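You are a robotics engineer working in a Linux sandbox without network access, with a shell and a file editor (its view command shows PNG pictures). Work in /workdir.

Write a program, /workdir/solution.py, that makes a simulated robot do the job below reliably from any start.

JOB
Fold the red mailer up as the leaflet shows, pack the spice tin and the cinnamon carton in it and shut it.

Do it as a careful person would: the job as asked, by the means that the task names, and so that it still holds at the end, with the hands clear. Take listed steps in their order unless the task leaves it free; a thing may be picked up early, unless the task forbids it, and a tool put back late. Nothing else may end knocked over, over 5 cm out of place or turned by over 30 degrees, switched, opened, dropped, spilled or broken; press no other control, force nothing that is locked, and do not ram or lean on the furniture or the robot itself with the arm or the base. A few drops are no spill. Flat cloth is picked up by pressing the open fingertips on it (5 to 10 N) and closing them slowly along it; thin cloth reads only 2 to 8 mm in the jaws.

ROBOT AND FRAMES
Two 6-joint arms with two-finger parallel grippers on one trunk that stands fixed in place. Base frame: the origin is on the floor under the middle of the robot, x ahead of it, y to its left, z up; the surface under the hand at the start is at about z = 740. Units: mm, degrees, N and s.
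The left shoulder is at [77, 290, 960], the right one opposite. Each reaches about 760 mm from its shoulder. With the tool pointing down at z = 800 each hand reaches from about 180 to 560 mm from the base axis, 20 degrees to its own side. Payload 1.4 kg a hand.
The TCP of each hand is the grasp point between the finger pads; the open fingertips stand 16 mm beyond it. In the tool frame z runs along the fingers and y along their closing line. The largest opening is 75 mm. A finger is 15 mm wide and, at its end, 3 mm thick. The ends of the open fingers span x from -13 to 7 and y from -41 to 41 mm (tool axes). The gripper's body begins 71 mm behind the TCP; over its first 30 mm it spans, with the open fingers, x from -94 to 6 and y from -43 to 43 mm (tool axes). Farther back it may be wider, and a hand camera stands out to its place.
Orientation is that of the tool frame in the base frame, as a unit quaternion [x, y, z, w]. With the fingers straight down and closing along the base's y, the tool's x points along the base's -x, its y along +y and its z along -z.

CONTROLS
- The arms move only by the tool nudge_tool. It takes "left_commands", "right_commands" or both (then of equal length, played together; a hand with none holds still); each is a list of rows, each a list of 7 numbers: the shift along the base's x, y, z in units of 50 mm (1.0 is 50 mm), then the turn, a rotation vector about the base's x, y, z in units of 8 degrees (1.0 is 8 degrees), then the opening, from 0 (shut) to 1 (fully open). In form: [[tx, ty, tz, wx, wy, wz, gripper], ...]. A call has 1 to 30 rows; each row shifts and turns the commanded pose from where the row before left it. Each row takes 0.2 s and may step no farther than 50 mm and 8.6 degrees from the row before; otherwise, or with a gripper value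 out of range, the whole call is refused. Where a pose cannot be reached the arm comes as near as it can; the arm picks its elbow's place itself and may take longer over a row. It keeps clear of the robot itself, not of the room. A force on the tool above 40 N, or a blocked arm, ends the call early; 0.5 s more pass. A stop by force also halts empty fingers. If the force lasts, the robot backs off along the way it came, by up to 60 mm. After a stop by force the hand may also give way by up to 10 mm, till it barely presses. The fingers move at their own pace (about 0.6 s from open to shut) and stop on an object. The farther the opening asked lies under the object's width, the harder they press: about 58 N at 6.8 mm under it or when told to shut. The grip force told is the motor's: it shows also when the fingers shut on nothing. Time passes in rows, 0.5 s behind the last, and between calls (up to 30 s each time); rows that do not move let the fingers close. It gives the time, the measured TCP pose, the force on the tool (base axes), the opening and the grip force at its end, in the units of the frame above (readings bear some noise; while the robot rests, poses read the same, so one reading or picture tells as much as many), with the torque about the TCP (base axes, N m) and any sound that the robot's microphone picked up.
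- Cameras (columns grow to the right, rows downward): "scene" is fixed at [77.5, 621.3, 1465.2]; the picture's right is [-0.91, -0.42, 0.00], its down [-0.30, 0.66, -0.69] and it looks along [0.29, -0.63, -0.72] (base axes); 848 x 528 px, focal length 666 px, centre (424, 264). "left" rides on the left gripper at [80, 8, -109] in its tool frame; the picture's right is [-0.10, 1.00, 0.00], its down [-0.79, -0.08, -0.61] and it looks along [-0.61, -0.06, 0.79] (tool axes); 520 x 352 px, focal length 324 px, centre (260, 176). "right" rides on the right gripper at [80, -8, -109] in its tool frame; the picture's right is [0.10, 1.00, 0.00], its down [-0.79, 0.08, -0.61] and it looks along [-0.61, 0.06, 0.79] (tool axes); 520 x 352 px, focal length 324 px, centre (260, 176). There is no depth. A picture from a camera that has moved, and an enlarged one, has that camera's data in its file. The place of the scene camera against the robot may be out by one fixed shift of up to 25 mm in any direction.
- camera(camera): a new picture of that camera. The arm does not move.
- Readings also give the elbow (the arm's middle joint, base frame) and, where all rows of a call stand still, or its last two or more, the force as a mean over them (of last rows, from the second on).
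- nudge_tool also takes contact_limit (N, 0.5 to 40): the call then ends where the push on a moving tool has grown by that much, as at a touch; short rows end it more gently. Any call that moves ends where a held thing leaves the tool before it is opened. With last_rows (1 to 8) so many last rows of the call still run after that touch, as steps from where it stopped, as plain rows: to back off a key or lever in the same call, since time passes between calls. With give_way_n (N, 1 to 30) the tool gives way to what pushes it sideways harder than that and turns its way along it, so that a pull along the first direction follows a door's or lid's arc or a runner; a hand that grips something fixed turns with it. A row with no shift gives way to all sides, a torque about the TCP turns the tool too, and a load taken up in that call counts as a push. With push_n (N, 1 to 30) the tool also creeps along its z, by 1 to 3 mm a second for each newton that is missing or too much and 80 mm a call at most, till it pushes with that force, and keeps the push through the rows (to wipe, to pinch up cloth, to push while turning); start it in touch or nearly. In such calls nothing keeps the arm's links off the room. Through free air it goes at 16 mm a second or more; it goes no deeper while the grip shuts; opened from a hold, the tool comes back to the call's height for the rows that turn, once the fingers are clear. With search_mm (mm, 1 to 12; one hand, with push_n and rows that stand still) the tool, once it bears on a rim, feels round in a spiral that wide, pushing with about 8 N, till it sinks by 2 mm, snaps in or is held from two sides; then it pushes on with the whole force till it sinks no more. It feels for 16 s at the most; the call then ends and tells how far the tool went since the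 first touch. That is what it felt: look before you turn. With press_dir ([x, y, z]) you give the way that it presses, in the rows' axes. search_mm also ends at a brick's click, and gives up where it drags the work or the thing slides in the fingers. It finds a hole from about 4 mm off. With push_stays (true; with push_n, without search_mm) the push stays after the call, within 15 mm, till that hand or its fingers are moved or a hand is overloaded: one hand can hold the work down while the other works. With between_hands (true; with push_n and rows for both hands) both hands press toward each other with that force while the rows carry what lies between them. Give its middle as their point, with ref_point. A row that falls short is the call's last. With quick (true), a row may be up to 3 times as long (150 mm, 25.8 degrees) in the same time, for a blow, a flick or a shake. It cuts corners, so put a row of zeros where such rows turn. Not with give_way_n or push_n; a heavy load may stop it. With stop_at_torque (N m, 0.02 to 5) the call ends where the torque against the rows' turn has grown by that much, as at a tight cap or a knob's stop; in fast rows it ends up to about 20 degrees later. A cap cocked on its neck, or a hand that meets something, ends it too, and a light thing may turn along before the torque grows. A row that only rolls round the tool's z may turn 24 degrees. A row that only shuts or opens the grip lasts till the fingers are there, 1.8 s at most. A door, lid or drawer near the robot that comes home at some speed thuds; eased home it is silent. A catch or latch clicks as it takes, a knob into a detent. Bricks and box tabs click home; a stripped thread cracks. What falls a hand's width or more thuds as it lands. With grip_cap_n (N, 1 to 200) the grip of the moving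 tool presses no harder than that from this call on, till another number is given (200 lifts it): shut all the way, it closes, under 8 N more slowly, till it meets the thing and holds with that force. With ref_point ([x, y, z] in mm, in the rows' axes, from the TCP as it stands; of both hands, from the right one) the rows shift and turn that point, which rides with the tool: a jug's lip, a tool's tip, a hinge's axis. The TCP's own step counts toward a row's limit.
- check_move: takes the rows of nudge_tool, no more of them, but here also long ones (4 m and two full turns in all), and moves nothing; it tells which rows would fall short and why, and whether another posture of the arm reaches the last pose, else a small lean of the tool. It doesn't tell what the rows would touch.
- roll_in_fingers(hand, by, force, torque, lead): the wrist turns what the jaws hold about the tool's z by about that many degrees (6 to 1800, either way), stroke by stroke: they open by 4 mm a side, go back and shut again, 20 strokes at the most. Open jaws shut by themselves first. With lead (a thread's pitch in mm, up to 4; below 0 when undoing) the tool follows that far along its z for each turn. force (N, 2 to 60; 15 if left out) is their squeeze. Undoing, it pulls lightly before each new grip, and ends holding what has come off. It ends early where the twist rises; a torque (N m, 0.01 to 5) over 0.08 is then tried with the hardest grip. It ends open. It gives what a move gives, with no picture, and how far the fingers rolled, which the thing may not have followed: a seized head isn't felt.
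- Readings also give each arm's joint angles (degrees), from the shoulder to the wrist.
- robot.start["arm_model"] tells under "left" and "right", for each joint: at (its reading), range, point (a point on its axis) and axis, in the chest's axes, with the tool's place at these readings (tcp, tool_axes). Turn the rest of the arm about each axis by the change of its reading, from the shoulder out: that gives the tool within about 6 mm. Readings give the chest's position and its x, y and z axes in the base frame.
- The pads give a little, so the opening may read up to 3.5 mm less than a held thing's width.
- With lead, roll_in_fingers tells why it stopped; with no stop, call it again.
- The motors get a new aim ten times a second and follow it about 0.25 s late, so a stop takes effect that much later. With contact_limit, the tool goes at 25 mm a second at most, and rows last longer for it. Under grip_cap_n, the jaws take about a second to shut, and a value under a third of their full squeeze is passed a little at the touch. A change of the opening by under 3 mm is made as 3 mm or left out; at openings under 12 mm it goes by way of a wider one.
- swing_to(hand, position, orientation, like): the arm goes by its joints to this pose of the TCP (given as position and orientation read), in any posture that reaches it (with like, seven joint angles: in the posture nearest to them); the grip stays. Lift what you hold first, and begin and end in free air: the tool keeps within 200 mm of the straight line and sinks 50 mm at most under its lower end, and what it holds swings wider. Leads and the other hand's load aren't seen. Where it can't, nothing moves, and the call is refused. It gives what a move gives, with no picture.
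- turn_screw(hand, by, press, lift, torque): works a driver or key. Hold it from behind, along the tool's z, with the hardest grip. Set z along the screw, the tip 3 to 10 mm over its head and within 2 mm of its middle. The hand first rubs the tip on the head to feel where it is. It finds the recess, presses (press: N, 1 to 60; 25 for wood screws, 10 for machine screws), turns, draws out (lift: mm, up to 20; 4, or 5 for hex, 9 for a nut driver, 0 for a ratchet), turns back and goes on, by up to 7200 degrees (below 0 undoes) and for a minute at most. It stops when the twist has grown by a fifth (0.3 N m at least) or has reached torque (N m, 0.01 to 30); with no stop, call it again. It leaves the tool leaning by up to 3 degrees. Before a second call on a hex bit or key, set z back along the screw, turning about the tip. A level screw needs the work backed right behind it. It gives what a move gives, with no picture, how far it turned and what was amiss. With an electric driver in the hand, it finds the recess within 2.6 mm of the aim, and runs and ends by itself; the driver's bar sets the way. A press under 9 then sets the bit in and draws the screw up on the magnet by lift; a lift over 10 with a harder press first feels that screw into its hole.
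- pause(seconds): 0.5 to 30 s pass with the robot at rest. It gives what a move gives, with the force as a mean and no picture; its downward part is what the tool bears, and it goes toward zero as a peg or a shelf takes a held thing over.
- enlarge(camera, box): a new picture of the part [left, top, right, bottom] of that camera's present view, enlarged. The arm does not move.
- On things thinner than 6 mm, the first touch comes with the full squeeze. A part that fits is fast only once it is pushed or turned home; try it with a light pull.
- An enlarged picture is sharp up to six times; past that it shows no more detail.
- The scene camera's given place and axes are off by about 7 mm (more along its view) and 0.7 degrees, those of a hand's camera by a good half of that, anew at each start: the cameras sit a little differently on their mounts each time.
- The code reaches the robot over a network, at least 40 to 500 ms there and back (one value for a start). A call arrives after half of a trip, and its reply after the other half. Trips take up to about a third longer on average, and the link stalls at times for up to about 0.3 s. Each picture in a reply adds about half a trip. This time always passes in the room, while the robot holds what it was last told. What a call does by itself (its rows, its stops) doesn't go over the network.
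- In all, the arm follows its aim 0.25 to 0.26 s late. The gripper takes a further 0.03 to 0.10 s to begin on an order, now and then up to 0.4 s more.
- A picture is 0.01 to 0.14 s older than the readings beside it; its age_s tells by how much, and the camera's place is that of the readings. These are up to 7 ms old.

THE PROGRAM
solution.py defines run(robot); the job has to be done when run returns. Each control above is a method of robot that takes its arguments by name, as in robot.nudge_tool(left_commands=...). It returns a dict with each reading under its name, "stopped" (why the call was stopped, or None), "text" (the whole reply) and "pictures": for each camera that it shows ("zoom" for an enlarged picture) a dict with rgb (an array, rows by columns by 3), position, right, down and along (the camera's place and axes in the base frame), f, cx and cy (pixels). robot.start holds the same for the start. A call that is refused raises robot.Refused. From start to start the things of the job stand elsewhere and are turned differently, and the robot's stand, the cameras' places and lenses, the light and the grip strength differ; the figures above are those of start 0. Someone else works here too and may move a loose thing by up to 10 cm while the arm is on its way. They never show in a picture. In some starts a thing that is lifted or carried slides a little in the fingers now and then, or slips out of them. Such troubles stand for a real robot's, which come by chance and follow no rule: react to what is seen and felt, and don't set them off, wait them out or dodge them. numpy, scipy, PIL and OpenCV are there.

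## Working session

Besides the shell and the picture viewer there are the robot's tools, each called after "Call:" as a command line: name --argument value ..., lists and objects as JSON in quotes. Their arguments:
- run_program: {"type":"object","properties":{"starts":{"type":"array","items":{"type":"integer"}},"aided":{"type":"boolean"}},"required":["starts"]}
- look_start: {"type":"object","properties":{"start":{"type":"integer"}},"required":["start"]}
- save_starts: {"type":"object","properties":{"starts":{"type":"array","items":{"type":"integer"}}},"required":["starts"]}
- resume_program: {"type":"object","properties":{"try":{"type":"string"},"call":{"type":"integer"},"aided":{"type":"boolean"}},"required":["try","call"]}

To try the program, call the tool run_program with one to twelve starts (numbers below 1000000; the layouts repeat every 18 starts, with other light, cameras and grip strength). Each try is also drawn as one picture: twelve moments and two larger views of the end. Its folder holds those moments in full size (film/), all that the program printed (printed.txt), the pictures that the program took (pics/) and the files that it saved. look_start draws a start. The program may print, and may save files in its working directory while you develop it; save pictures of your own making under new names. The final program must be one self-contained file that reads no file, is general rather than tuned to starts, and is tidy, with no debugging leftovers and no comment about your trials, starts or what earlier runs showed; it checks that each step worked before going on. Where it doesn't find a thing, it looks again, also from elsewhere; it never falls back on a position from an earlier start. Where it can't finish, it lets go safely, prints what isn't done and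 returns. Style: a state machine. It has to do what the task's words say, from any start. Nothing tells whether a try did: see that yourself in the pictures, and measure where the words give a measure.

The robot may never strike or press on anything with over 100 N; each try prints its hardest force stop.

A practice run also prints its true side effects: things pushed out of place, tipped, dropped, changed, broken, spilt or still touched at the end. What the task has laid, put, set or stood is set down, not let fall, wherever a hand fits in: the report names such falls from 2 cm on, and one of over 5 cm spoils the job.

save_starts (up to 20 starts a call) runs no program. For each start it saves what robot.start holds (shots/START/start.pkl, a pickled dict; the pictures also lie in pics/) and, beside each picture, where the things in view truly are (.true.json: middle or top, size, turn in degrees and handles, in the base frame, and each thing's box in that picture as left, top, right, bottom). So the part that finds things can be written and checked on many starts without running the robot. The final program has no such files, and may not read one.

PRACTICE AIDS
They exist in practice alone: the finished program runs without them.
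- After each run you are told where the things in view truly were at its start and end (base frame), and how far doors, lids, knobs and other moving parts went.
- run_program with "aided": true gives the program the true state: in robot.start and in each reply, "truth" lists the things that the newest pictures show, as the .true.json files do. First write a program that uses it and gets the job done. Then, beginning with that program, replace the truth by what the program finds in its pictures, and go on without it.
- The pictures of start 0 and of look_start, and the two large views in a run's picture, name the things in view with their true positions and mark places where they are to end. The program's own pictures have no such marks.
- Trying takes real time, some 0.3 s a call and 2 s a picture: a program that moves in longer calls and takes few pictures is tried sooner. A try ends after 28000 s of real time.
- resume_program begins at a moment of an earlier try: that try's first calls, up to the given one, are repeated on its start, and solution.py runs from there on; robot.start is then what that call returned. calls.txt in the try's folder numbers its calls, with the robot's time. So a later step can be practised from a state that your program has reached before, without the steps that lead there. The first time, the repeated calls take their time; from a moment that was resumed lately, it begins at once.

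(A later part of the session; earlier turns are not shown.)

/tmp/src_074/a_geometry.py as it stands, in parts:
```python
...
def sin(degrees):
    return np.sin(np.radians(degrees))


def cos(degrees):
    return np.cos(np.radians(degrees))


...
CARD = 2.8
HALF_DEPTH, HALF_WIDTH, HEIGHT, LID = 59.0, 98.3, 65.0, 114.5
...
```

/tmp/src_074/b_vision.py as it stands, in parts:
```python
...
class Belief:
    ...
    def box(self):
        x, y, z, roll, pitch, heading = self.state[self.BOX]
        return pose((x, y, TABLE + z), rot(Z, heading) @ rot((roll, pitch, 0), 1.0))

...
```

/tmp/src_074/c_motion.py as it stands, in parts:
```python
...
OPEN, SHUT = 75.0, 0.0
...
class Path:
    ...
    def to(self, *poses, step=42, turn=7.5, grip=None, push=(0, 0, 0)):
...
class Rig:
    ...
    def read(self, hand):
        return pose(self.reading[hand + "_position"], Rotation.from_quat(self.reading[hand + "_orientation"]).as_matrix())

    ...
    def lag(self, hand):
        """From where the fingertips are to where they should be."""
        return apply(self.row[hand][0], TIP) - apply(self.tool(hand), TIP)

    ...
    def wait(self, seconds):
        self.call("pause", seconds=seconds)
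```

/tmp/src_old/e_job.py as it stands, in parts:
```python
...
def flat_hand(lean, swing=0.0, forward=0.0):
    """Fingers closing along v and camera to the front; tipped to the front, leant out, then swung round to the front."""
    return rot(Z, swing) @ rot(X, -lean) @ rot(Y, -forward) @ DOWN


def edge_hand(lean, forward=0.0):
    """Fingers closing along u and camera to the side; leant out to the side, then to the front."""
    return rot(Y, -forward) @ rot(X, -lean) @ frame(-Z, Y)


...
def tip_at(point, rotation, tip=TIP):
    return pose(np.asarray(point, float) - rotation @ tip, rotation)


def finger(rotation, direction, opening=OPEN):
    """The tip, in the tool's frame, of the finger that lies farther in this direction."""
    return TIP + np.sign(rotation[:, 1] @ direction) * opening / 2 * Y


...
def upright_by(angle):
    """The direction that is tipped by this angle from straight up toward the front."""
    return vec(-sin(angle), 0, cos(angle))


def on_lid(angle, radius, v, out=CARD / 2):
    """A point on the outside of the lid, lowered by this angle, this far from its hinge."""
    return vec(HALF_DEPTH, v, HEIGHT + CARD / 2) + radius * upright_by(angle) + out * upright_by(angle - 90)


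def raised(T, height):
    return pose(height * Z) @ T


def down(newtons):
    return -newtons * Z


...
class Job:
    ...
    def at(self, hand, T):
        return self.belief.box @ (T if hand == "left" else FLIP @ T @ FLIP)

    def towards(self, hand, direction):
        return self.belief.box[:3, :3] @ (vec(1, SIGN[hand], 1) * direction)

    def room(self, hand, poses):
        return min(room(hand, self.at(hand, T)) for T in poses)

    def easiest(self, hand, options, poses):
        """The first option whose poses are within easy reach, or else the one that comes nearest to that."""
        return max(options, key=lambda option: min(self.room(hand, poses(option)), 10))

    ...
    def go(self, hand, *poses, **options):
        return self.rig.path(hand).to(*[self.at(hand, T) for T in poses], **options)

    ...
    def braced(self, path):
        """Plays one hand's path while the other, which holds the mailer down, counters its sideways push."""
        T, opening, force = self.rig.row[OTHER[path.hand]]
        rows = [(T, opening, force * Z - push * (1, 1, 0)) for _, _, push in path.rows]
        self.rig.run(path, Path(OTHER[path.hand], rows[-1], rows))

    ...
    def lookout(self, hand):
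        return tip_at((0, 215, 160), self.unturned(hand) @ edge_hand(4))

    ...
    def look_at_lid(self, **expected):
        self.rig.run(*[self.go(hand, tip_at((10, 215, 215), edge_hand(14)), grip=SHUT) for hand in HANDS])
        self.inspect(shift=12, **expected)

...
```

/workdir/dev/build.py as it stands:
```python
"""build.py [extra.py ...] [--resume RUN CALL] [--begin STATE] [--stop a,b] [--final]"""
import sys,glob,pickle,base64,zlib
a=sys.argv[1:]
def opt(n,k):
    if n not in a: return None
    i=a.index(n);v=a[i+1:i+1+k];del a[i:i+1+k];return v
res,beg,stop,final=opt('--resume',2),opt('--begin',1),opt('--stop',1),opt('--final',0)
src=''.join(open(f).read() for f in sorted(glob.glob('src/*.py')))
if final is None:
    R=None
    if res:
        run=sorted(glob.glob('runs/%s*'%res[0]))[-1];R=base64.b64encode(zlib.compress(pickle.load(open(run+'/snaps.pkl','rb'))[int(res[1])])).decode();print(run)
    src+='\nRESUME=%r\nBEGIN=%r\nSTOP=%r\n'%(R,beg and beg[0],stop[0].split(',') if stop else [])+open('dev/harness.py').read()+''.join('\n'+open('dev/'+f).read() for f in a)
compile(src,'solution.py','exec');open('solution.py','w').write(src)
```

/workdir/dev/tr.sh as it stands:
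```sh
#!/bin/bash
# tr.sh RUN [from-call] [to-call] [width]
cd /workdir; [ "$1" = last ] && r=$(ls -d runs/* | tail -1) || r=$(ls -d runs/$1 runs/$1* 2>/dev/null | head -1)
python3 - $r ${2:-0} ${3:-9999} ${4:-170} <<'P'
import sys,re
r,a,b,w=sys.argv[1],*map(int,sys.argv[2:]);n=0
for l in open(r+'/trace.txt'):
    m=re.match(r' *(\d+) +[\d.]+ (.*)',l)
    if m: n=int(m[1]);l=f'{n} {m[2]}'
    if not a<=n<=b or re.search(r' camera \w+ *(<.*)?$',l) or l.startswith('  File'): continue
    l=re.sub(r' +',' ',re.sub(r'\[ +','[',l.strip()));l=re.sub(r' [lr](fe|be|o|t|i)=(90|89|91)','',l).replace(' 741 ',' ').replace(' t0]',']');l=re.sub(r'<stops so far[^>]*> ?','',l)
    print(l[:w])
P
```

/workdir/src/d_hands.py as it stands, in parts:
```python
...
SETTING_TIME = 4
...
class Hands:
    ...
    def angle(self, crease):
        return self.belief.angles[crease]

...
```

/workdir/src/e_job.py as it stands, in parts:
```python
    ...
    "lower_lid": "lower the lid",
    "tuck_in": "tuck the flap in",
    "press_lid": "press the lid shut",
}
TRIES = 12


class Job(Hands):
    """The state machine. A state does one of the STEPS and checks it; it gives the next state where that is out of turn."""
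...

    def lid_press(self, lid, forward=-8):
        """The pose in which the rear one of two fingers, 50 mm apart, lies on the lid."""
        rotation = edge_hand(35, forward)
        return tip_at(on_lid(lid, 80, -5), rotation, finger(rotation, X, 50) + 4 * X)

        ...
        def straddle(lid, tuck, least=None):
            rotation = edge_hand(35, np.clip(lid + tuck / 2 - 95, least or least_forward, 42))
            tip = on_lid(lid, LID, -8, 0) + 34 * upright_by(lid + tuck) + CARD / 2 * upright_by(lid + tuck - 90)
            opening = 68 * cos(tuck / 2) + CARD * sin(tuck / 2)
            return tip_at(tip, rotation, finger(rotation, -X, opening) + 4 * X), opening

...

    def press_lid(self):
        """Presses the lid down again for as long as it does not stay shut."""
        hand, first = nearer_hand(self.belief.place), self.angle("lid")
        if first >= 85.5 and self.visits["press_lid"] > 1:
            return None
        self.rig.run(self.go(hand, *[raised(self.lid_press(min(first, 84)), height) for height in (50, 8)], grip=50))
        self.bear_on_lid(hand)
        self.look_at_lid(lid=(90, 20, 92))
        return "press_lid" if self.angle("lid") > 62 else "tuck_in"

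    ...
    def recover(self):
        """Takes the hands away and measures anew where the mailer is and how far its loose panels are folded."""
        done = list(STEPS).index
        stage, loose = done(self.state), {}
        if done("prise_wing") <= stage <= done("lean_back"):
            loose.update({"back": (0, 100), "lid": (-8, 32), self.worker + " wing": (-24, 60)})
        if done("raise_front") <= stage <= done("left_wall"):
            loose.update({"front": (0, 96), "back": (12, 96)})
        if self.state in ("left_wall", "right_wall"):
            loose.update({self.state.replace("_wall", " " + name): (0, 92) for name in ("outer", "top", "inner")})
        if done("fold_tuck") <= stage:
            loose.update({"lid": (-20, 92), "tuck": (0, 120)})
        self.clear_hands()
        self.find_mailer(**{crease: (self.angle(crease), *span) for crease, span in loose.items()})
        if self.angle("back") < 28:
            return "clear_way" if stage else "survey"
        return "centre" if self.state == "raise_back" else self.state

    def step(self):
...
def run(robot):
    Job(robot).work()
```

```bash
cd /workdir && cp -r src /tmp/src_076 && python3 - <<'P'
s=open('src/e_job.py').read()
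a=s.index('    def lid_press(self, lid, forward=-8):');b=s.index('    def press_lid(self):')
new='''    def straddle(self, lid, tuck):
        """The pose that has one fingertip on the lid and one on the tuck flap, both as far from the fold, and its opening."""
        opening = 2 * STRADDLE * cos(tuck / 2) + CARD * sin(tuck / 2)
        tip = on_lid(lid, LID, -8, 0) + STRADDLE * upright_by(lid + tuck) + CARD / 2 * upright_by(lid + tuck - 90)
        rotations = [edge_hand(35, np.clip(lid + tuck / 2 - 95, least, 42)) for least in (-15, -8, -1, 6)]
        poses = [tip_at(tip, rotation, finger(rotation, -X, opening) + 4 * X) for rotation in rotations]
        return easiest(poses, lambda T: self.room("left", raised(T, 50)), 5), min(opening, OPEN)

    def squeeze(self, *stages):
        """The left hand's jaws straddle the fold and take lid and tuck flap through these angles; the right hand backs the box."""
        rig, hand, holder = self.rig, "left", "right"
        first, rest, extra = self.angle("lid"), self.angle("tuck"), 0
        start, opening = self.straddle(first, rest)
        rig.run(self.go(holder, self.lookout(holder), *BACKING[:-1], grip=SHUT), self.go(hand, raised(start, 50), grip=min(opening + 12, OPEN)))
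        rig.run(self.go(holder, BACKING[-1], step=5), self.go(hand, raised(start, 8), step=12))
        for lid, tuck in np.maximum([(0, 0), *stages], (first, rest)):
            T, opening = self.straddle(lid, tuck)
            inward = -min((tuck - rest) / 11, np.interp(tuck, (105, 145), (4.5, 0))) * self.towards(hand, upright_by(lid + 5))
            for _ in range(4):
                self.braced(self.go(hand, T, step=6, turn=4, grip=opening, push=inward + down(max(lid - 45, 0) / 6 + extra)))
                short = rig.lag(hand) @ self.towards(hand, upright_by(lid + 90))
                if abs(short) < 3.5:
                    break
                extra = np.clip(extra + 0.2 * short, -3, 7)

    def crease_tuck(self):
        """Pinches the tuck flap nearly flat against the lid, so that it stays about square to it."""
        rig, hand = self.rig, "left"
        self.squeeze((32, 62), (38, 72), (40, 84), (40, 96), (40, 110), (40, 125), (40, 140), (40, 156))
        rig.wait(SETTING_TIME)
        for lid, tuck in ((37, 130), (33, 105), (28, 70)):
            T, opening = self.straddle(lid, tuck)
            self.braced(self.go(hand, T, step=6, turn=4, grip=opening))
        rig.run(self.go(hand, raised(T, 60), step=15), self.go("right", *BACKING[-2::-1]))
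        self.look_at_lid(lid=(25, -8, 64), tuck=(88, 28, 124))
        return None if self.angle("tuck") > 70 or self.visits["crease_tuck"] > 2 else "crease_tuck"

    def lid_press(self, lid, forward=-8):
        """The pose in which the rear one of two fingers, 50 mm apart, lies on the lid."""
        rotation = edge_hand(35, forward)
        return tip_at(on_lid(lid, 80, -5), rotation, finger(rotation, X, 50) + 4 * X)

    def bear_on_lid(self, hand):
        """Presses the lid right down, and holds it there while its crease sets."""
        rig = self.rig
        rig.run(self.go(hand, self.lid_press(86), step=2.5, push=down(5)).to(self.at(hand, self.lid_press(90)), step=0.8, push=down(12)))
        rig.wait(SETTING_TIME)
        rig.run(self.go(hand, self.lid_press(84), self.lid_press(76), step=3).to(self.at(hand, raised(self.lid_press(70), 60))))

    def tuck_in(self):
        """Keeps the tuck flap squeezed inward while the lid comes down, and lets it go behind the front wall."""
        rig, hand = self.rig, "left"
        self.squeeze((33, 104), (40, 120), (46, 134), (54, 136), (62, 136), (70, 132), (71, 118))
        rig.run(self.go(hand, self.lid_press(75, 10), step=6, turn=5, grip=50, push=down(4)))
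        self.bear_on_lid(hand)
        rig.run(self.go("right", *BACKING[-2::-1]))
        self.look_at_lid(lid=(88, 20, 92), tuck=(90, 48, 120))
        return None if self.angle("lid") > 62 else "tuck_in"

'''
s=s[:a]+new+s[b:]
s=s.replace('''    "tuck_in": "tuck''','''    "crease_tuck": "crease the tuck flap",\n    "tuck_in": "tuck''')
s=s.replace('TRIES = 12\n','''TRIES = 12
STRADDLE = 39
BACKING = [tip_at(point, flat_hand(67)) for point in ((60, 205, 102), (95, 150, 42), (80, 2, 42), (63, 2, 42))]
''')
s=s.replace('''        return "centre" if self.state == "raise_back" else self.state
''','''        if self.state == "tuck_in" and self.angle("lid") > 62:
            return "press_lid"
        return "centre" if self.state == "raise_back" else self.state
''')
open('src/e_job.py','w').write(s)
P
python3 dev/build.py --resume 076_start41 301 --begin crease_tuck; dev/tr.sh 076_start36 38 62 200
```

```text
runs/076_start41
38 prise l:[193 119 15] lag[1 -8 -3] F[5 -3 7] w74 [330 -12 742 9] LLW=11
39 prise l:[191 110 61] lag[3 2 3] F[5 -4 -1] w75 [330 -12 742 9]
fit 0.70/38 [334. -17.9 8.7] lw=10
--- raise_back @40
41 raise_back l:[189 133 44] lag[3 1 1] F[0 -1 2] w75 r:[-28 -52 4] lag[3 1 0] F[-2 -1 16] w0 [330 -12 9]
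42 raise_back l:[189 112 32] lag[0 0 0] F[-2 0 -1] w75 <stopped:stopped in row 9 (left hand): the force on the tool passed its limit at 40 > <stopped in row 9 (left hand):the force on the tool passed 
!!! Could not raise the back wall: a move ended early: stopped in row 9 (left hand): the force on the tool passed its limit at 40 N (the readings are from after the stop); the commanded pose is now th
--- raise_back @42
43 let_go l:[189 112 32] lag[0 0 0] F[-2 0 1] w75 [330 -12 742 9]
44 let_go l:[190 170 159] lag[0 -2 4] F[-1 0 -2] w75 [330 -12 742 9]
45 let_go r:[-25 -50 7] lag[0 0 0] F[1 0 0] w14 [330 -12 742 9]
46 let_go r:[-31 -87 156] lag[2 4 3] F[3 2 -2] w14 [330 -12 742 9]
47 overview l:[28 155 245] lag[0 1 -1] F[2 -1 1] w75 r:[-17 -123 241] lag[3 2 3] F[-1 0 0] w75 [330 -12 742 9]
fit 0.98/145 [332.4 -17.6 8.6] lw=9
fit 0.99/155 [333.1 -17.1 8.6] lw=10
fit 0.70/199 [333.3 -17.1 8.7] lw=9
--- clear_way @50
51 close_look r:[51 -322 98] lag[2 2 3] F[1 0 2] w75 [330 -12 742 9]
sight cinna right [457.1 -397.7 108.4] mis 0.9 err [-2.9 -10.7]
53 clear_way r:[-26 -256 171] lag[3 2 3] F[6 -1 1] w75 [330 -12 742 9]
54 close_look l:[78 313 100] lag[0 0 0] F[-1 1 1] w75 [330 -12 742 9]
sight spice left [401. 368.4 58.7] mis 1.3 err [7. -1.6]
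56 clear_way l:[58 284 173] lag[0 -1 1] F[0 1 -1] w75 [330 -12 742 9]
--- lay_blank @56
--- prise_wing @56
57 hover l:[-11 130 149] lag[1 0 1] F[1 -1 1] w75 r:[-11 -135 148] lag[1 5 2] F[0 0 1] w75 [330 -12 742 9]
58 prise l:[193 113 64] lag[1 -1 0] F[-1 1 1] w75 [330 -12 742 9]
fit 0.75/42 [334.9 -16.2 8.6] lw=10
60 prise l:[194 112 15] lag[0 0 0] F[-2 1 2] w75 [330 -12 742 9]
61 settle l:[193 112 6] lag[0 -1 -2] F[1 -1 3] w75 T[13 8 3] [330 -12 742 9]
62 settle l:[192 112 3] lag[2 -1 -3] F[0 -1 16] w75 T[50 10 8] [330 -12 742 9]
```

Call:
resume_program --try "076_start41" --call 301 --aided true

```text
start 41: the program ran to its end; ended at 1006 s after 124 calls; force stops 0; side effects: none; picture: runs/077_start41/film.png
truly, at the start (base frame, mm): red mailer middle [308.0, 68.0, 741.0], turned -106.0 degrees; spice tin middle [349.0, 380.0, 750.0], turned -50.0 degrees; red mailer inside top [312.0, 67.0, 743.0], turned -106.0 degrees; cinnamon carton middle [338.0, -305.0, 750.0], turned -141.0 degrees; red mailer left outer wall middle [344.0, 194.0, 741.0], turned to -0.0 degrees (shut 90.0, open 0.0); red mailer left wall top middle [353.0, 229.0, 741.0], turned to 0.0 degrees (shut 90.0, open 0.0); red mailer left inner wall middle [363.0, 263.0, 741.0], turned to 0.0 degrees (shut 90.0, open 0.0); red mailer left front ear middle [254.0, 210.0, 741.0], turned to -0.0 degrees (shut 90.0, open 0.0); red mailer left back ear middle [428.0, 161.0, 741.0], turned to 0.0 degrees (shut 90.0, open 0.0); red mailer right wall top middle [262.0, -92.0, 741.0], turned to 0.0 degrees (shut 90.0, open 0.0); red mailer right outer wall middle [272.0, -58.0, 741.0], turned to -0.0 degrees (shut 90.0, open 0.0); red mailer right inner wall middle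 [253.0, -126.0, 741.0], turned to 0.0 degrees (shut 90.0, open 0.0); red mailer right front ear middle [188.0, -24.0, 741.0], turned to -0.0 degrees (shut 90.0, open 0.0); red mailer right back ear middle [362.0, -73.0, 741.0], turned to 0.0 degrees (shut 90.0, open 0.0); red mailer front wall middle [220.0, 93.0, 741.0], turned to 0.0 degrees (shut 90.0, open 0.0); red mailer back wall middle [396.0, 43.0, 741.0], turned to -0.0 degrees (shut 90.0, open 0.0)
truly, at the end (base frame, mm): red mailer right wall top middle [407.0, -123.0, 807.0], turned to 83.3 degrees (shut 90.0, open 0.0); red mailer left wall top middle [413.0, 67.0, 807.0], turned to 82.5 degrees (shut 90.0, open 0.0); red mailer right lid wing middle [408.0, -112.0, 780.0], turned to 97.8 degrees (shut 90.0, open 0.0); red mailer left lid wing middle [414.0, 56.0, 780.0], turned to 96.2 degrees (shut 90.0, open 0.0); red mailer right outer wall middle [407.0, -127.0, 774.0], turned to 89.6 degrees (shut 90.0, open 0.0); red mailer right inner wall middle [407.0, -120.0, 775.0], turned to 96.1 degrees (shut 90.0, open 0.0); red mailer left outer wall middle [413.0, 70.0, 774.0], turned to 89.6 degrees (shut 90.0, open 0.0); red mailer left inner wall middle [413.0, 63.0, 775.0], turned to 96.8 degrees (shut 90.0, open 0.0); red mailer lid middle [410.0, -28.0, 804.0], turned to 91.3 degrees (shut 90.0, open 0.0); red mailer back wall middle [468.0, -30.0, 774.0], turned to 91.0 degrees (shut 90.0, open 0.0); red mailer front wall middle [351.0, -26.0, 774.0], turned to 89.3 degrees (shut 90.0, open 0.0); red mailer tuck flap middle [354.0, -26.0, 773.0], turned to 88.3 degrees (shut 90.0, open 0.0); leaflet middle [731.0, 50.0, 873.0], turned -90.0 degrees
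truly, parts that move: red mailer left outer wall turns from 90 (shut) to 0 (open) degrees: -0 at the start, -0 to 90.5 on the way, 89.6 at the end; red mailer left wall top turns from 90 (shut) to 0 (open) degrees: 0 at the start, -0.7 to 97.8 on the way, 82.5 at the end; red mailer left inner wall turns from 90 (shut) to 0 (open) degrees: 0 at the start, 0 to 108.7 on the way, 96.8 at the end; red mailer left front ear turns from 90 (shut) to 0 (open) degrees: -0 at the start, -0 to 157.5 on the way, 89.5 at the end; red mailer left back ear turns from 90 (shut) to 0 (open) degrees: 0 at the start, -21 to 143.7 on the way, 89.5 at the end; red mailer right wall top turns from 90 (shut) to 0 (open) degrees: 0 at the start, 0 to 99.3 on the way, 83.3 at the end; red mailer right outer wall turns from 90 (shut) to 0 (open) degrees: -0 at the start, -0 to 90.4 on the way, 89.6 at the end; red mailer right inner wall turns from 90 (shut) to 0 (open) degrees: 0 at the start, 0 to 108.8 on the way, 96.1 at the end
@425 The mailer is folded, packed and shut.
again {'centre': 3, 'crease_back': 3, 'crease_tuck': 3, 'tuck_in': 2}
```

```bash
cd /workdir && cat > dev/tk.sh <<'E'
#!/bin/bash
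cd /workdir; dev/tr.sh $1 $2 $3 300 | sed -E 's/ r:\[[^]]*\] lag\[[^]]*\] F\[[^]]*\] w[0-9]+//; s/ (tin|carton)\[[^]]*\](in\[[^]]*\])?//g' | cut -c1-${4:-120}
E
chmod +x dev/tk.sh; dev/tk.sh 077 300 430
```

```text
302 squeeze l:[12 -12 231] lag[0 0 0] F[-5 3 -3] w75 [402 -10 2] BW=91 FW=89 LBE=90 LFE=90 LIW=97 LLW=96 LOW=90 LWT=82 l
303 squeeze l:[11 -11 186] lag[0 0 3] F[4 -3 1] w75 [400 -10 2]
304 squeeze l:[10 -12 180] lag[2 0 0] F[6 -3 1] w72 [400 -10 2] lid=23 TF=55
305 squeeze l:[-6 -12 157] lag[-1 1 -2] F[-3 1 1] w68 [400 -11 2] lid=32 TF=60
306 squeeze l:[-15 -12 139] lag[-1 1 -1] F[4 -1 1] w65 [400 -11 2] lid=38 TF=72
307 squeeze l:[-14 -11 133] lag[-4 0 -4] F[4 -1 3] w60 [400 -11 2] lid=40 TF=79
308 squeeze l:[-14 -11 132] lag[-4 0 -3] F[2 -1 4] w61 [400 -11 2]
309 squeeze l:[-14 -10 130] lag[-4 -1 -1] F[-4 2 2] w61 [400 -11 2] lid=42
310 squeeze l:[-15 -11 130] lag[-3 -1 -1] F[0 0 3] w61 [400 -11 2]
311 squeeze l:[-18 -10 122] lag[2 -2 4] F[4 -3 4] w55 [400 -11 2] lid=48 TF=85
312 squeeze l:[-18 -10 122] lag[2 -2 4] F[-1 0 2] w55 [400 -11 2]
313 squeeze l:[-18 -10 122] lag[2 -1 4] F[-3 0 3] w55 [400 -11 2]
314 squeeze l:[-17 -10 122] lag[2 -1 4] F[-2 0 1] w55 [400 -11 2]
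315 squeeze l:[-19 -10 124] lag[7 -1 -1] F[1 -2 3] w47 [399 -11 2] TF=89
316 squeeze l:[-19 -10 124] lag[7 -1 -1] F[-2 0 2] w47 [399 -11 2]
317 squeeze l:[-18 -10 125] lag[6 -1 -2] F[-1 0 1] w47 [399 -11 2]
318 squeeze l:[-18 -11 129] lag[10 0 -7] F[0 -1 3] w38 [401 -12 2] TF=94
319 squeeze l:[-18 -11 129] lag[10 0 -7] F[-2 1 3] w38 [401 -12 2]
320 squeeze l:[-15 -15 131] lag[13 4 -10] F[-3 0 3] w30 [406 -14 2] TF=99
321 squeeze l:[-12 -20 135] lag[0 0 0] F[-2 1 1] w18 <stopped:stopped in row 2 (left hand): the held thing left the tool
322 squeeze l:[-8 -19 135] lag[10 8 -13] F[-5 2 8] w18 [412 -19 1] lid=46 TF=112
323 pause [412 -19 1]
324 crease_tuck l:[0 -20 137] lag[-3 9 -13] F[-7 5 5] w30 [411 -19 1] lid=39 TF=110
325 crease_tuck l:[-2 -16 140] lag[-3 4 -8] F[-5 2 -1] w50 [409 -17 1] lid=37 TF=85
326 crease_tuck l:[3 -11 159] lag[-4 0 -2] F[-6 2 -2] w65 [408 -17 1] lid=29 TF=67
327 crease_tuck l:[3 -10 219] lag[-5 -1 -2] F[-4 1 -1] w65 [406 -17 1] TF=65
328 look_at_lid l:[14 150 230] lag[-4 0 0] F[3 -2 2] w75 [406 -17 1]
fit 0.88/152 [402.6 -21.8 -0.7] f=92 b=89 l=31 t=65 lw=91 rw=92
fit 1.00/144 [402.2 -19.2 -0.6] f=92 b=89 l=30 t=64 lw=91 rw=91
--- crease_tuck @330
331 squeeze l:[0 -10 210] lag[-4 -1 -2] F[-5 2 -2] w75 [406 -17 1]
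332 squeeze l:[-1 -11 165] lag[-4 0 0] F[8 -3 1] w75 [405 -17 1]
333 squeeze l:[-3 -11 157] lag[-1 -1 0] F[-1 1 -1] w68 [405 -17 1] TF=69
334 squeeze l:[-5 -11 155] lag[-2 0 -1] F[5 -2 1] w68 [405 -17 1] lid=30
335 squeeze l:[-13 -10 140] lag[-3 -1 -1] F[3 -1 2] w65 [405 -17 1] lid=37 TF=75
336 squeeze l:[-13 -9 132] lag[-5 -2 -3] F[6 -4 2] w60 [405 -17 1] lid=39 TF=86
337 squeeze l:[-12 -9 130] lag[-6 -3 -1] F[4 -3 2] w61 [405 -17 1] TF=88
338 squeeze l:[-13 -9 129] lag[-5 -3 0] F[0 -1 2] w61 [405 -17 1] lid=41
339 squeeze l:[-13 -8 128] lag[-5 -3 1] F[-4 3 2] w61 [405 -17 1]
340 squeeze l:[-14 -7 120] lag[-1 -4 6] F[2 -2 4] w54 [404 -17 1] lid=47 TF=98
341 squeeze l:[-18 -7 112] lag[6 -4 11] F[0 -2 4] w48 [404 -17 1] lid=53 TF=105
342 squeeze l:[-17 -7 113] lag[5 -4 11] F[-3 0 1] w47 [404 -17 1]
343 squeeze l:[-15 -8 118] lag[4 -4 5] F[2 -1 0] w47 [404 -17 1] lid=50
344 squeeze l:[-14 -8 122] lag[2 -3 1] F[-2 0 1] w47 [404 -17 1] lid=48
345 squeeze l:[-13 -8 127] lag[5 -3 -6] F[2 -1 3] w39 [405 -18 1] lid=45 TF=112
346 squeeze l:[-16 -15 131] lag[0 0 0] F[-1 1 2] w29 <stopped:stopped in row 2 (left hand): the held thing left the tool
347 squeeze l:[-10 -14 130] lag[7 3 -9] F[-6 2 4] w29 [414 -23 0] TF=108
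348 squeeze l:[-12 -15 130] lag[14 4 -8] F[-5 2 6] w20 [415 -23 0] lid=49 TF=115
349 squeeze l:[-11 -16 131] lag[13 5 -9] F[-5 1 4] w20 [415 -24 742 0]
350 squeeze l:[-11 -16 131] lag[13 5 -9] F[-6 1 4] w20 [416 -24 0]
351 squeeze l:[-10 -16 131] lag[13 5 -9] F[-5 3 3] w20 [416 -24 0]
352 pause [416 -24 0]
353 crease_tuck l:[0 -20 138] lag[-3 8 -13] F[-4 2 2] w36 [416 -24 0] lid=37 TF=107
354 crease_tuck l:[-2 -16 140] lag[-4 5 -7] F[-7 2 1] w50 [414 -22 -1] TF=89
355 crease_tuck l:[3 -10 158] lag[-5 -1 -1] F[-5 2 -1] w65 [412 -22 0] lid=30 TF=68
356 crease_tuck l:[4 -10 219] lag[-6 -2 -2] F[-8 3 -3] w65 [411 -22 0]
357 look_at_lid l:[16 151 230] lag[-6 -1 0] F[3 -1 1] w75 [411 -22 0]
fit 0.91/152 [407.3 -26.2 -1.8] f=92 b=89 l=32 t=67 lw=91 rw=91
fit 1.00/141 [407.1 -24.1 -1.6] f=92 b=90 l=32 t=67 lw=91 rw=91
--- crease_tuck @359
360 squeeze l:[-1 -10 204] lag[-6 -1 -1] F[-5 3 -2] w75 [411 -22 0]
361 squeeze l:[-3 -9 159] lag[-4 -2 2] F[8 -3 0] w75 [410 -22 0]
362 squeeze l:[-4 -9 154] lag[-3 -2 -1] F[5 -2 2] w67 [410 -22 0] TF=72
363 squeeze l:[-4 -9 154] lag[-3 -2 -2] F[5 -1 1] w67 [410 -22 0]
364 squeeze l:[-5 -10 152] lag[-3 -2 1] F[2 0 1] w67 [410 -22 0]
365 squeeze l:[-13 -8 137] lag[-3 -3 1] F[5 -3 1] w64 [410 -22 0] lid=39 TF=77
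366 squeeze l:[-13 -8 130] lag[-5 -3 -1] F[4 -2 3] w60 [410 -22 0] lid=41 TF=88
367 squeeze l:[-13 -8 129] lag[-5 -4 0] F[1 0 1] w60 [410 -22 0]
368 squeeze l:[-13 -8 128] lag[-5 -3 1] F[2 -1 3] w60 [410 -22 0]
369 squeeze l:[-13 -6 120] lag[-2 -5 6] F[4 -2 2] w55 [410 -22 0] lid=47 TF=98
370 squeeze l:[-15 -6 114] lag[3 -6 9] F[2 -3 3] w47 [410 -22 0] lid=51 TF=108
371 squeeze l:[-15 -6 116] lag[3 -6 8] F[2 -2 1] w47 [410 -22 0]
372 squeeze l:[-14 -6 117] lag[3 -5 6] F[-4 2 1] w47 [410 -22 0] lid=50
373 squeeze l:[-13 -6 122] lag[1 -5 2] F[-5 2 0] w47 [410 -22 0] lid=47 TF=107
374 squeeze l:[-11 -8 126] lag[4 -3 -5] F[1 -1 2] w39 [410 -22 0] lid=44 TF=115
375 squeeze l:[-16 -11 127] lag[0 0 0] F[0 1 1] w30 <stopped:stopped in row 2 (left hand): the held thing left the tool;
376 squeeze l:[-15 -12 128] lag[0 0 0] F[-2 0 1] w30 <stopped:stopped in row 1 (left hand): the held thing left the tool
377 squeeze l:[-14 -13 127] lag[0 0 0] F[-2 1 1] w30 <stopped:stopped in row 1 (left hand): the held thing left the tool
378 squeeze l:[-14 -13 127] lag[0 0 0] F[0 1 0] w30 <stopped:stopped in row 1 (left hand): the held thing left the tool;
379 squeeze l:[-14 -14 127] lag[0 0 0] F[0 1 0] w30 <stopped:stopped in row 1 (left hand): the held thing left the tool;
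380 squeeze l:[-11 -13 128] lag[9 2 -7] F[-5 2 3] w29 [418 -27 -1] TF=110
381 squeeze l:[-11 -17 130] lag[13 6 -8] F[-4 1 3] w19 [422 -31 -1] lid=49 TF=115
382 squeeze l:[-10 -17 131] lag[13 6 -9] F[-4 0 3] w19 [422 -31 -1]
383 squeeze l:[-10 -17 131] lag[13 6 -9] F[-3 0 4] w19 [422 -31 -1]
384 squeeze l:[-10 -17 131] lag[13 6 -9] F[-4 0 4] w19 [422 -31 -1]
385 pause [422 -31 -1]
386 crease_tuck l:[-7 -19 132] lag[4 8 -8] F[-6 2 1] w36 [422 -31 -1] lid=44 TF=100
387 crease_tuck l:[-4 -15 139] lag[-1 4 -6] F[-6 2 0] w50 [420 -30 -2] lid=39 TF=84
388 crease_tuck l:[1 -11 161] lag[-2 0 0] F[7 -4 1] w66 [417 -29 -1] lid=30 TF=69
389 crease_tuck l:[3 -10 220] lag[-4 -1 1] F[-3 2 -2] w66 [416 -29 -1]
390 look_at_lid l:[13 150 230] lag[-3 0 0] F[1 -1 0] w75 [416 -29 -1]
fit 0.89/147 [412.5 -33.1 -2.7] f=92 b=90 l=32 t=67 lw=91 rw=91
fit 1.00/142 [412.3 -31.2 -2.6] f=92 b=90 l=32 t=67 lw=91 rw=91
--- tuck_in @392
393 squeeze l:[-4 -9 207] lag[-3 -2 -1] F[-3 1 0] w75 [416 -29 -1]
394 squeeze l:[-4 -10 168] lag[-2 -2 -3] F[0 0 0] w75 [414 -29 -2]
395 squeeze l:[-6 -10 159] lag[-1 -1 -2] F[3 -1 2] w66 [414 -29 -2] TF=71
396 squeeze l:[-9 -10 134] lag[3 -2 -1] F[-3 0 4] w50 [414 -29 -2] lid=40 TF=95
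397 squeeze l:[-18 -9 119] lag[10 -2 3] F[3 -3 3] w41 [414 -29 -2] lid=51 TF=108
398 squeeze l:[-17 -9 122] lag[8 -2 0] F[-4 1 2] w41 [414 -29 -2] lid=49
399 squeeze l:[-15 -10 126] lag[7 -1 -4] F[-3 1 0] w41 [414 -29 -1] lid=48
400 squeeze l:[-14 -16 125] lag[5 5 -11] F[-1 -2 3] w33 [420 -32 -1] lid=49 TF=112
401 squeeze l:[-14 -16 125] lag[5 5 -11] F[-2 0 4] w33 [420 -32 -1]
402 squeeze l:[-15 -16 124] lag[5 5 -10] F[-2 0 6] w33 [420 -32 -1]
403 squeeze l:[-15 -16 123] lag[5 4 -9] F[-4 2 3] w33 [420 -32 -1]
404 squeeze l:[-24 -16 103] lag[9 5 1] F[-1 -1 3] w31 [420 -32 -1] lid=61 TF=115
405 squeeze l:[-24 -16 104] lag[8 5 0] F[-2 -2 2] w31 [420 -32 -1]
406 squeeze l:[-23 -16 105] lag[8 5 -1] F[-3 0 2] w31 [420 -32 -1]
407 squeeze l:[-23 -16 106] lag[8 5 -1] F[-3 0 2] w31 [420 -32 -1]
408 squeeze l:[-28 -16 96] lag[8 5 -2] F[-4 0 5] w30 [421 -32 -2] lid=66
409 squeeze l:[-29 -17 80] lag[6 6 2] F[-2 0 5] w34 [421 -32 -2] lid=74 TF=113
410 squeeze l:[-27 -16 80] lag[-1 4 -1] F[-3 -1 -1] w42 [421 -32 -2] TF=109
411 tuck_in l:[-34 -8 85] lag[-9 0 1] F[-3 2 3] w50 [412 -29 -2] lid=72 TF=103
412 bear_on_lid l:[-38 -8 71] lag[-8 0 3] F[-1 1 14] w50 [411 -28 -2] lid=91 TF=88
413 pause [411 -28 -2]
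414 bear_on_lid l:[-37 -8 160] lag[-3 0 1] F[-2 1 -2] w50 [411 -28 -2]
415 tuck_in [410 -28 -2]
416 look_at_lid l:[14 151 228] lag[-4 -1 2] F[2 -1 0] w75 [410 -28 -2]
fit 0.89/147 [408.1 -28.2 -3.9] f=92 b=90 l=88 t=88 lw=91 rw=91
fit 1.00/149 [408.9 -28.8 -3.3] f=92 b=90 l=88 t=86 lw=90 rw=91
--- press_lid @418
419 press_lid [410 -28 -2]
420 bear_on_lid [410 -28 -2]
421 pause [410 -28 -2]
422 bear_on_lid [410 -28 -2]
423 look_at_lid l:[13 151 230] lag[-3 -1 0] F[3 -2 1] w75 [410 -28 -2]
fit 0.89/148 [408.5 -27.9 -3.8] f=92 b=90 l=88 t=84 lw=90 rw=91
fit 0.95/142 [409. -28.8 -3.4] f=92 b=90 l=88 t=82 lw=90 rw=91
--- press_lid @425
!!! The mailer is folded, packed and shut.
--- end
```

```bash
cd /workdir && python3 - <<'P'
s=open('src/e_job.py').read()
a=s.index('            inward = -min((tuck - rest) / 11');b=s.index('    def crease_tuck(self):')
new='''            inward, extra = -min((tuck - rest) / 9, 7 * sin(tuck)) * self.towards(hand, upright_by(lid + 5)), 0.6 * extra
            for _ in range(4):
                self.braced(self.go(hand, T, step=6, turn=4, grip=opening, push=inward + down(max(lid - 45, 0) / 6) + extra))
                if np.linalg.norm(rig.lag(hand)) < 3.5:
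                    break
                extra = np.clip(extra + 0.2 * rig.lag(hand), -5, 5)

'''
s=s[:a]+new+s[b:]
open('src/e_job.py','w').write(s)
P
python3 dev/build.py --resume 076_start41 301 --begin crease_tuck --stop press_lid
```

```text
runs/076_start41
```

Call:
resume_program --try "076_start41" --call 301 --aided true

```text
start 41: the program ran to its end; ended at 1015 s after 143 calls; force stops 0; side effects: none; picture: runs/078_start41/film.png
truly, at the start (base frame, mm): red mailer middle [308.0, 68.0, 741.0], turned -106.0 degrees; spice tin middle [349.0, 380.0, 750.0], turned -50.0 degrees; red mailer inside top [312.0, 67.0, 743.0], turned -106.0 degrees; cinnamon carton middle [338.0, -305.0, 750.0], turned -141.0 degrees; red mailer left outer wall middle [344.0, 194.0, 741.0], turned to -0.0 degrees (shut 90.0, open 0.0); red mailer left wall top middle [353.0, 229.0, 741.0], turned to 0.0 degrees (shut 90.0, open 0.0); red mailer left inner wall middle [363.0, 263.0, 741.0], turned to 0.0 degrees (shut 90.0, open 0.0); red mailer left front ear middle [254.0, 210.0, 741.0], turned to -0.0 degrees (shut 90.0, open 0.0); red mailer left back ear middle [428.0, 161.0, 741.0], turned to 0.0 degrees (shut 90.0, open 0.0); red mailer right wall top middle [262.0, -92.0, 741.0], turned to 0.0 degrees (shut 90.0, open 0.0); red mailer right outer wall middle [272.0, -58.0, 741.0], turned to -0.0 degrees (shut 90.0, open 0.0); red mailer right inner wall middle [253.0, -126.0, 741.0], turned to 0.0 degrees (shut 90.0, open 0.0); red mailer right front ear middle [188.0, -24.0, 741.0], turned to -0.0 degrees (shut 90.0, open 0.0); red mailer right back ear middle [362.0, -73.0, 741.0], turned to 0.0 degrees (shut 90.0, open 0.0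); red mailer front wall middle [220.0, 93.0, 741.0], turned to 0.0 degrees (shut 90.0, open 0.0); red mailer back wall middle [396.0, 43.0, 741.0], turned to -0.0 degrees (shut 90.0, open 0.0)
truly, at the end (base frame, mm): red mailer left wall top middle [386.0, 80.0, 807.0], turned to 82.5 degrees (shut 90.0, open 0.0); red mailer right wall top middle [388.0, -110.0, 807.0], turned to 83.3 degrees (shut 90.0, open 0.0); red mailer left lid wing middle [387.0, 69.0, 780.0], turned to 96.2 degrees (shut 90.0, open 0.0); red mailer right lid wing middle [389.0, -99.0, 780.0], turned to 97.8 degrees (shut 90.0, open 0.0); red mailer left outer wall middle [386.0, 84.0, 774.0], turned to 89.6 degrees (shut 90.0, open 0.0); red mailer left inner wall middle [386.0, 76.0, 775.0], turned to 96.8 degrees (shut 90.0, open 0.0); red mailer right outer wall middle [388.0, -113.0, 774.0], turned to 89.6 degrees (shut 90.0, open 0.0); red mailer right inner wall middle [388.0, -106.0, 775.0], turned to 96.0 degrees (shut 90.0, open 0.0); red mailer lid middle [387.0, -15.0, 804.0], turned to 91.2 degrees (shut 90.0, open 0.0); red mailer back wall middle [445.0, -14.0, 774.0], turned to 91.1 degrees (shut 90.0, open 0.0); red mailer front wall middle [328.0, -16.0, 774.0], turned to 89.3 degrees (shut 90.0, open 0.0); leaflet middle [731.0, 50.0, 873.0], turned -90.0 degrees
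truly, parts that move: red mailer left outer wall turns from 90 (shut) to 0 (open) degrees: -0 at the start, -0 to 89.6 on the way, 89.6 at the end; red mailer left wall top turns from 90 (shut) to 0 (open) degrees: 0 at the start, 0 to 82.5 on the way, 82.5 at the end; red mailer left inner wall turns from 90 (shut) to 0 (open) degrees: 0 at the start, 0 to 97 on the way, 96.8 at the end; red mailer left front ear turns from 90 (shut) to 0 (open) degrees: -0 at the start, -0 to 89.5 on the way, 89.5 at the end; red mailer left back ear turns from 90 (shut) to 0 (open) degrees: 0 at the start, 0 to 0 on the way, 0 at the end; red mailer right wall top turns from 90 (shut) to 0 (open) degrees: 0 at the start, 0 to 83.3 on the way, 83.3 at the end; red mailer right outer wall turns from 90 (shut) to 0 (open) degrees: -0 at the start, -0 to 89.6 on the way, 89.6 at the end; red mailer right inner wall turns from 90 (shut) to 0 (open) degrees: 0 at the start, 0 to 96.3 on the way, 96 at the end
again {'centre': 3, 'crease_back': 3, 'crease_tuck': 3, 'tuck_in': 2}
```

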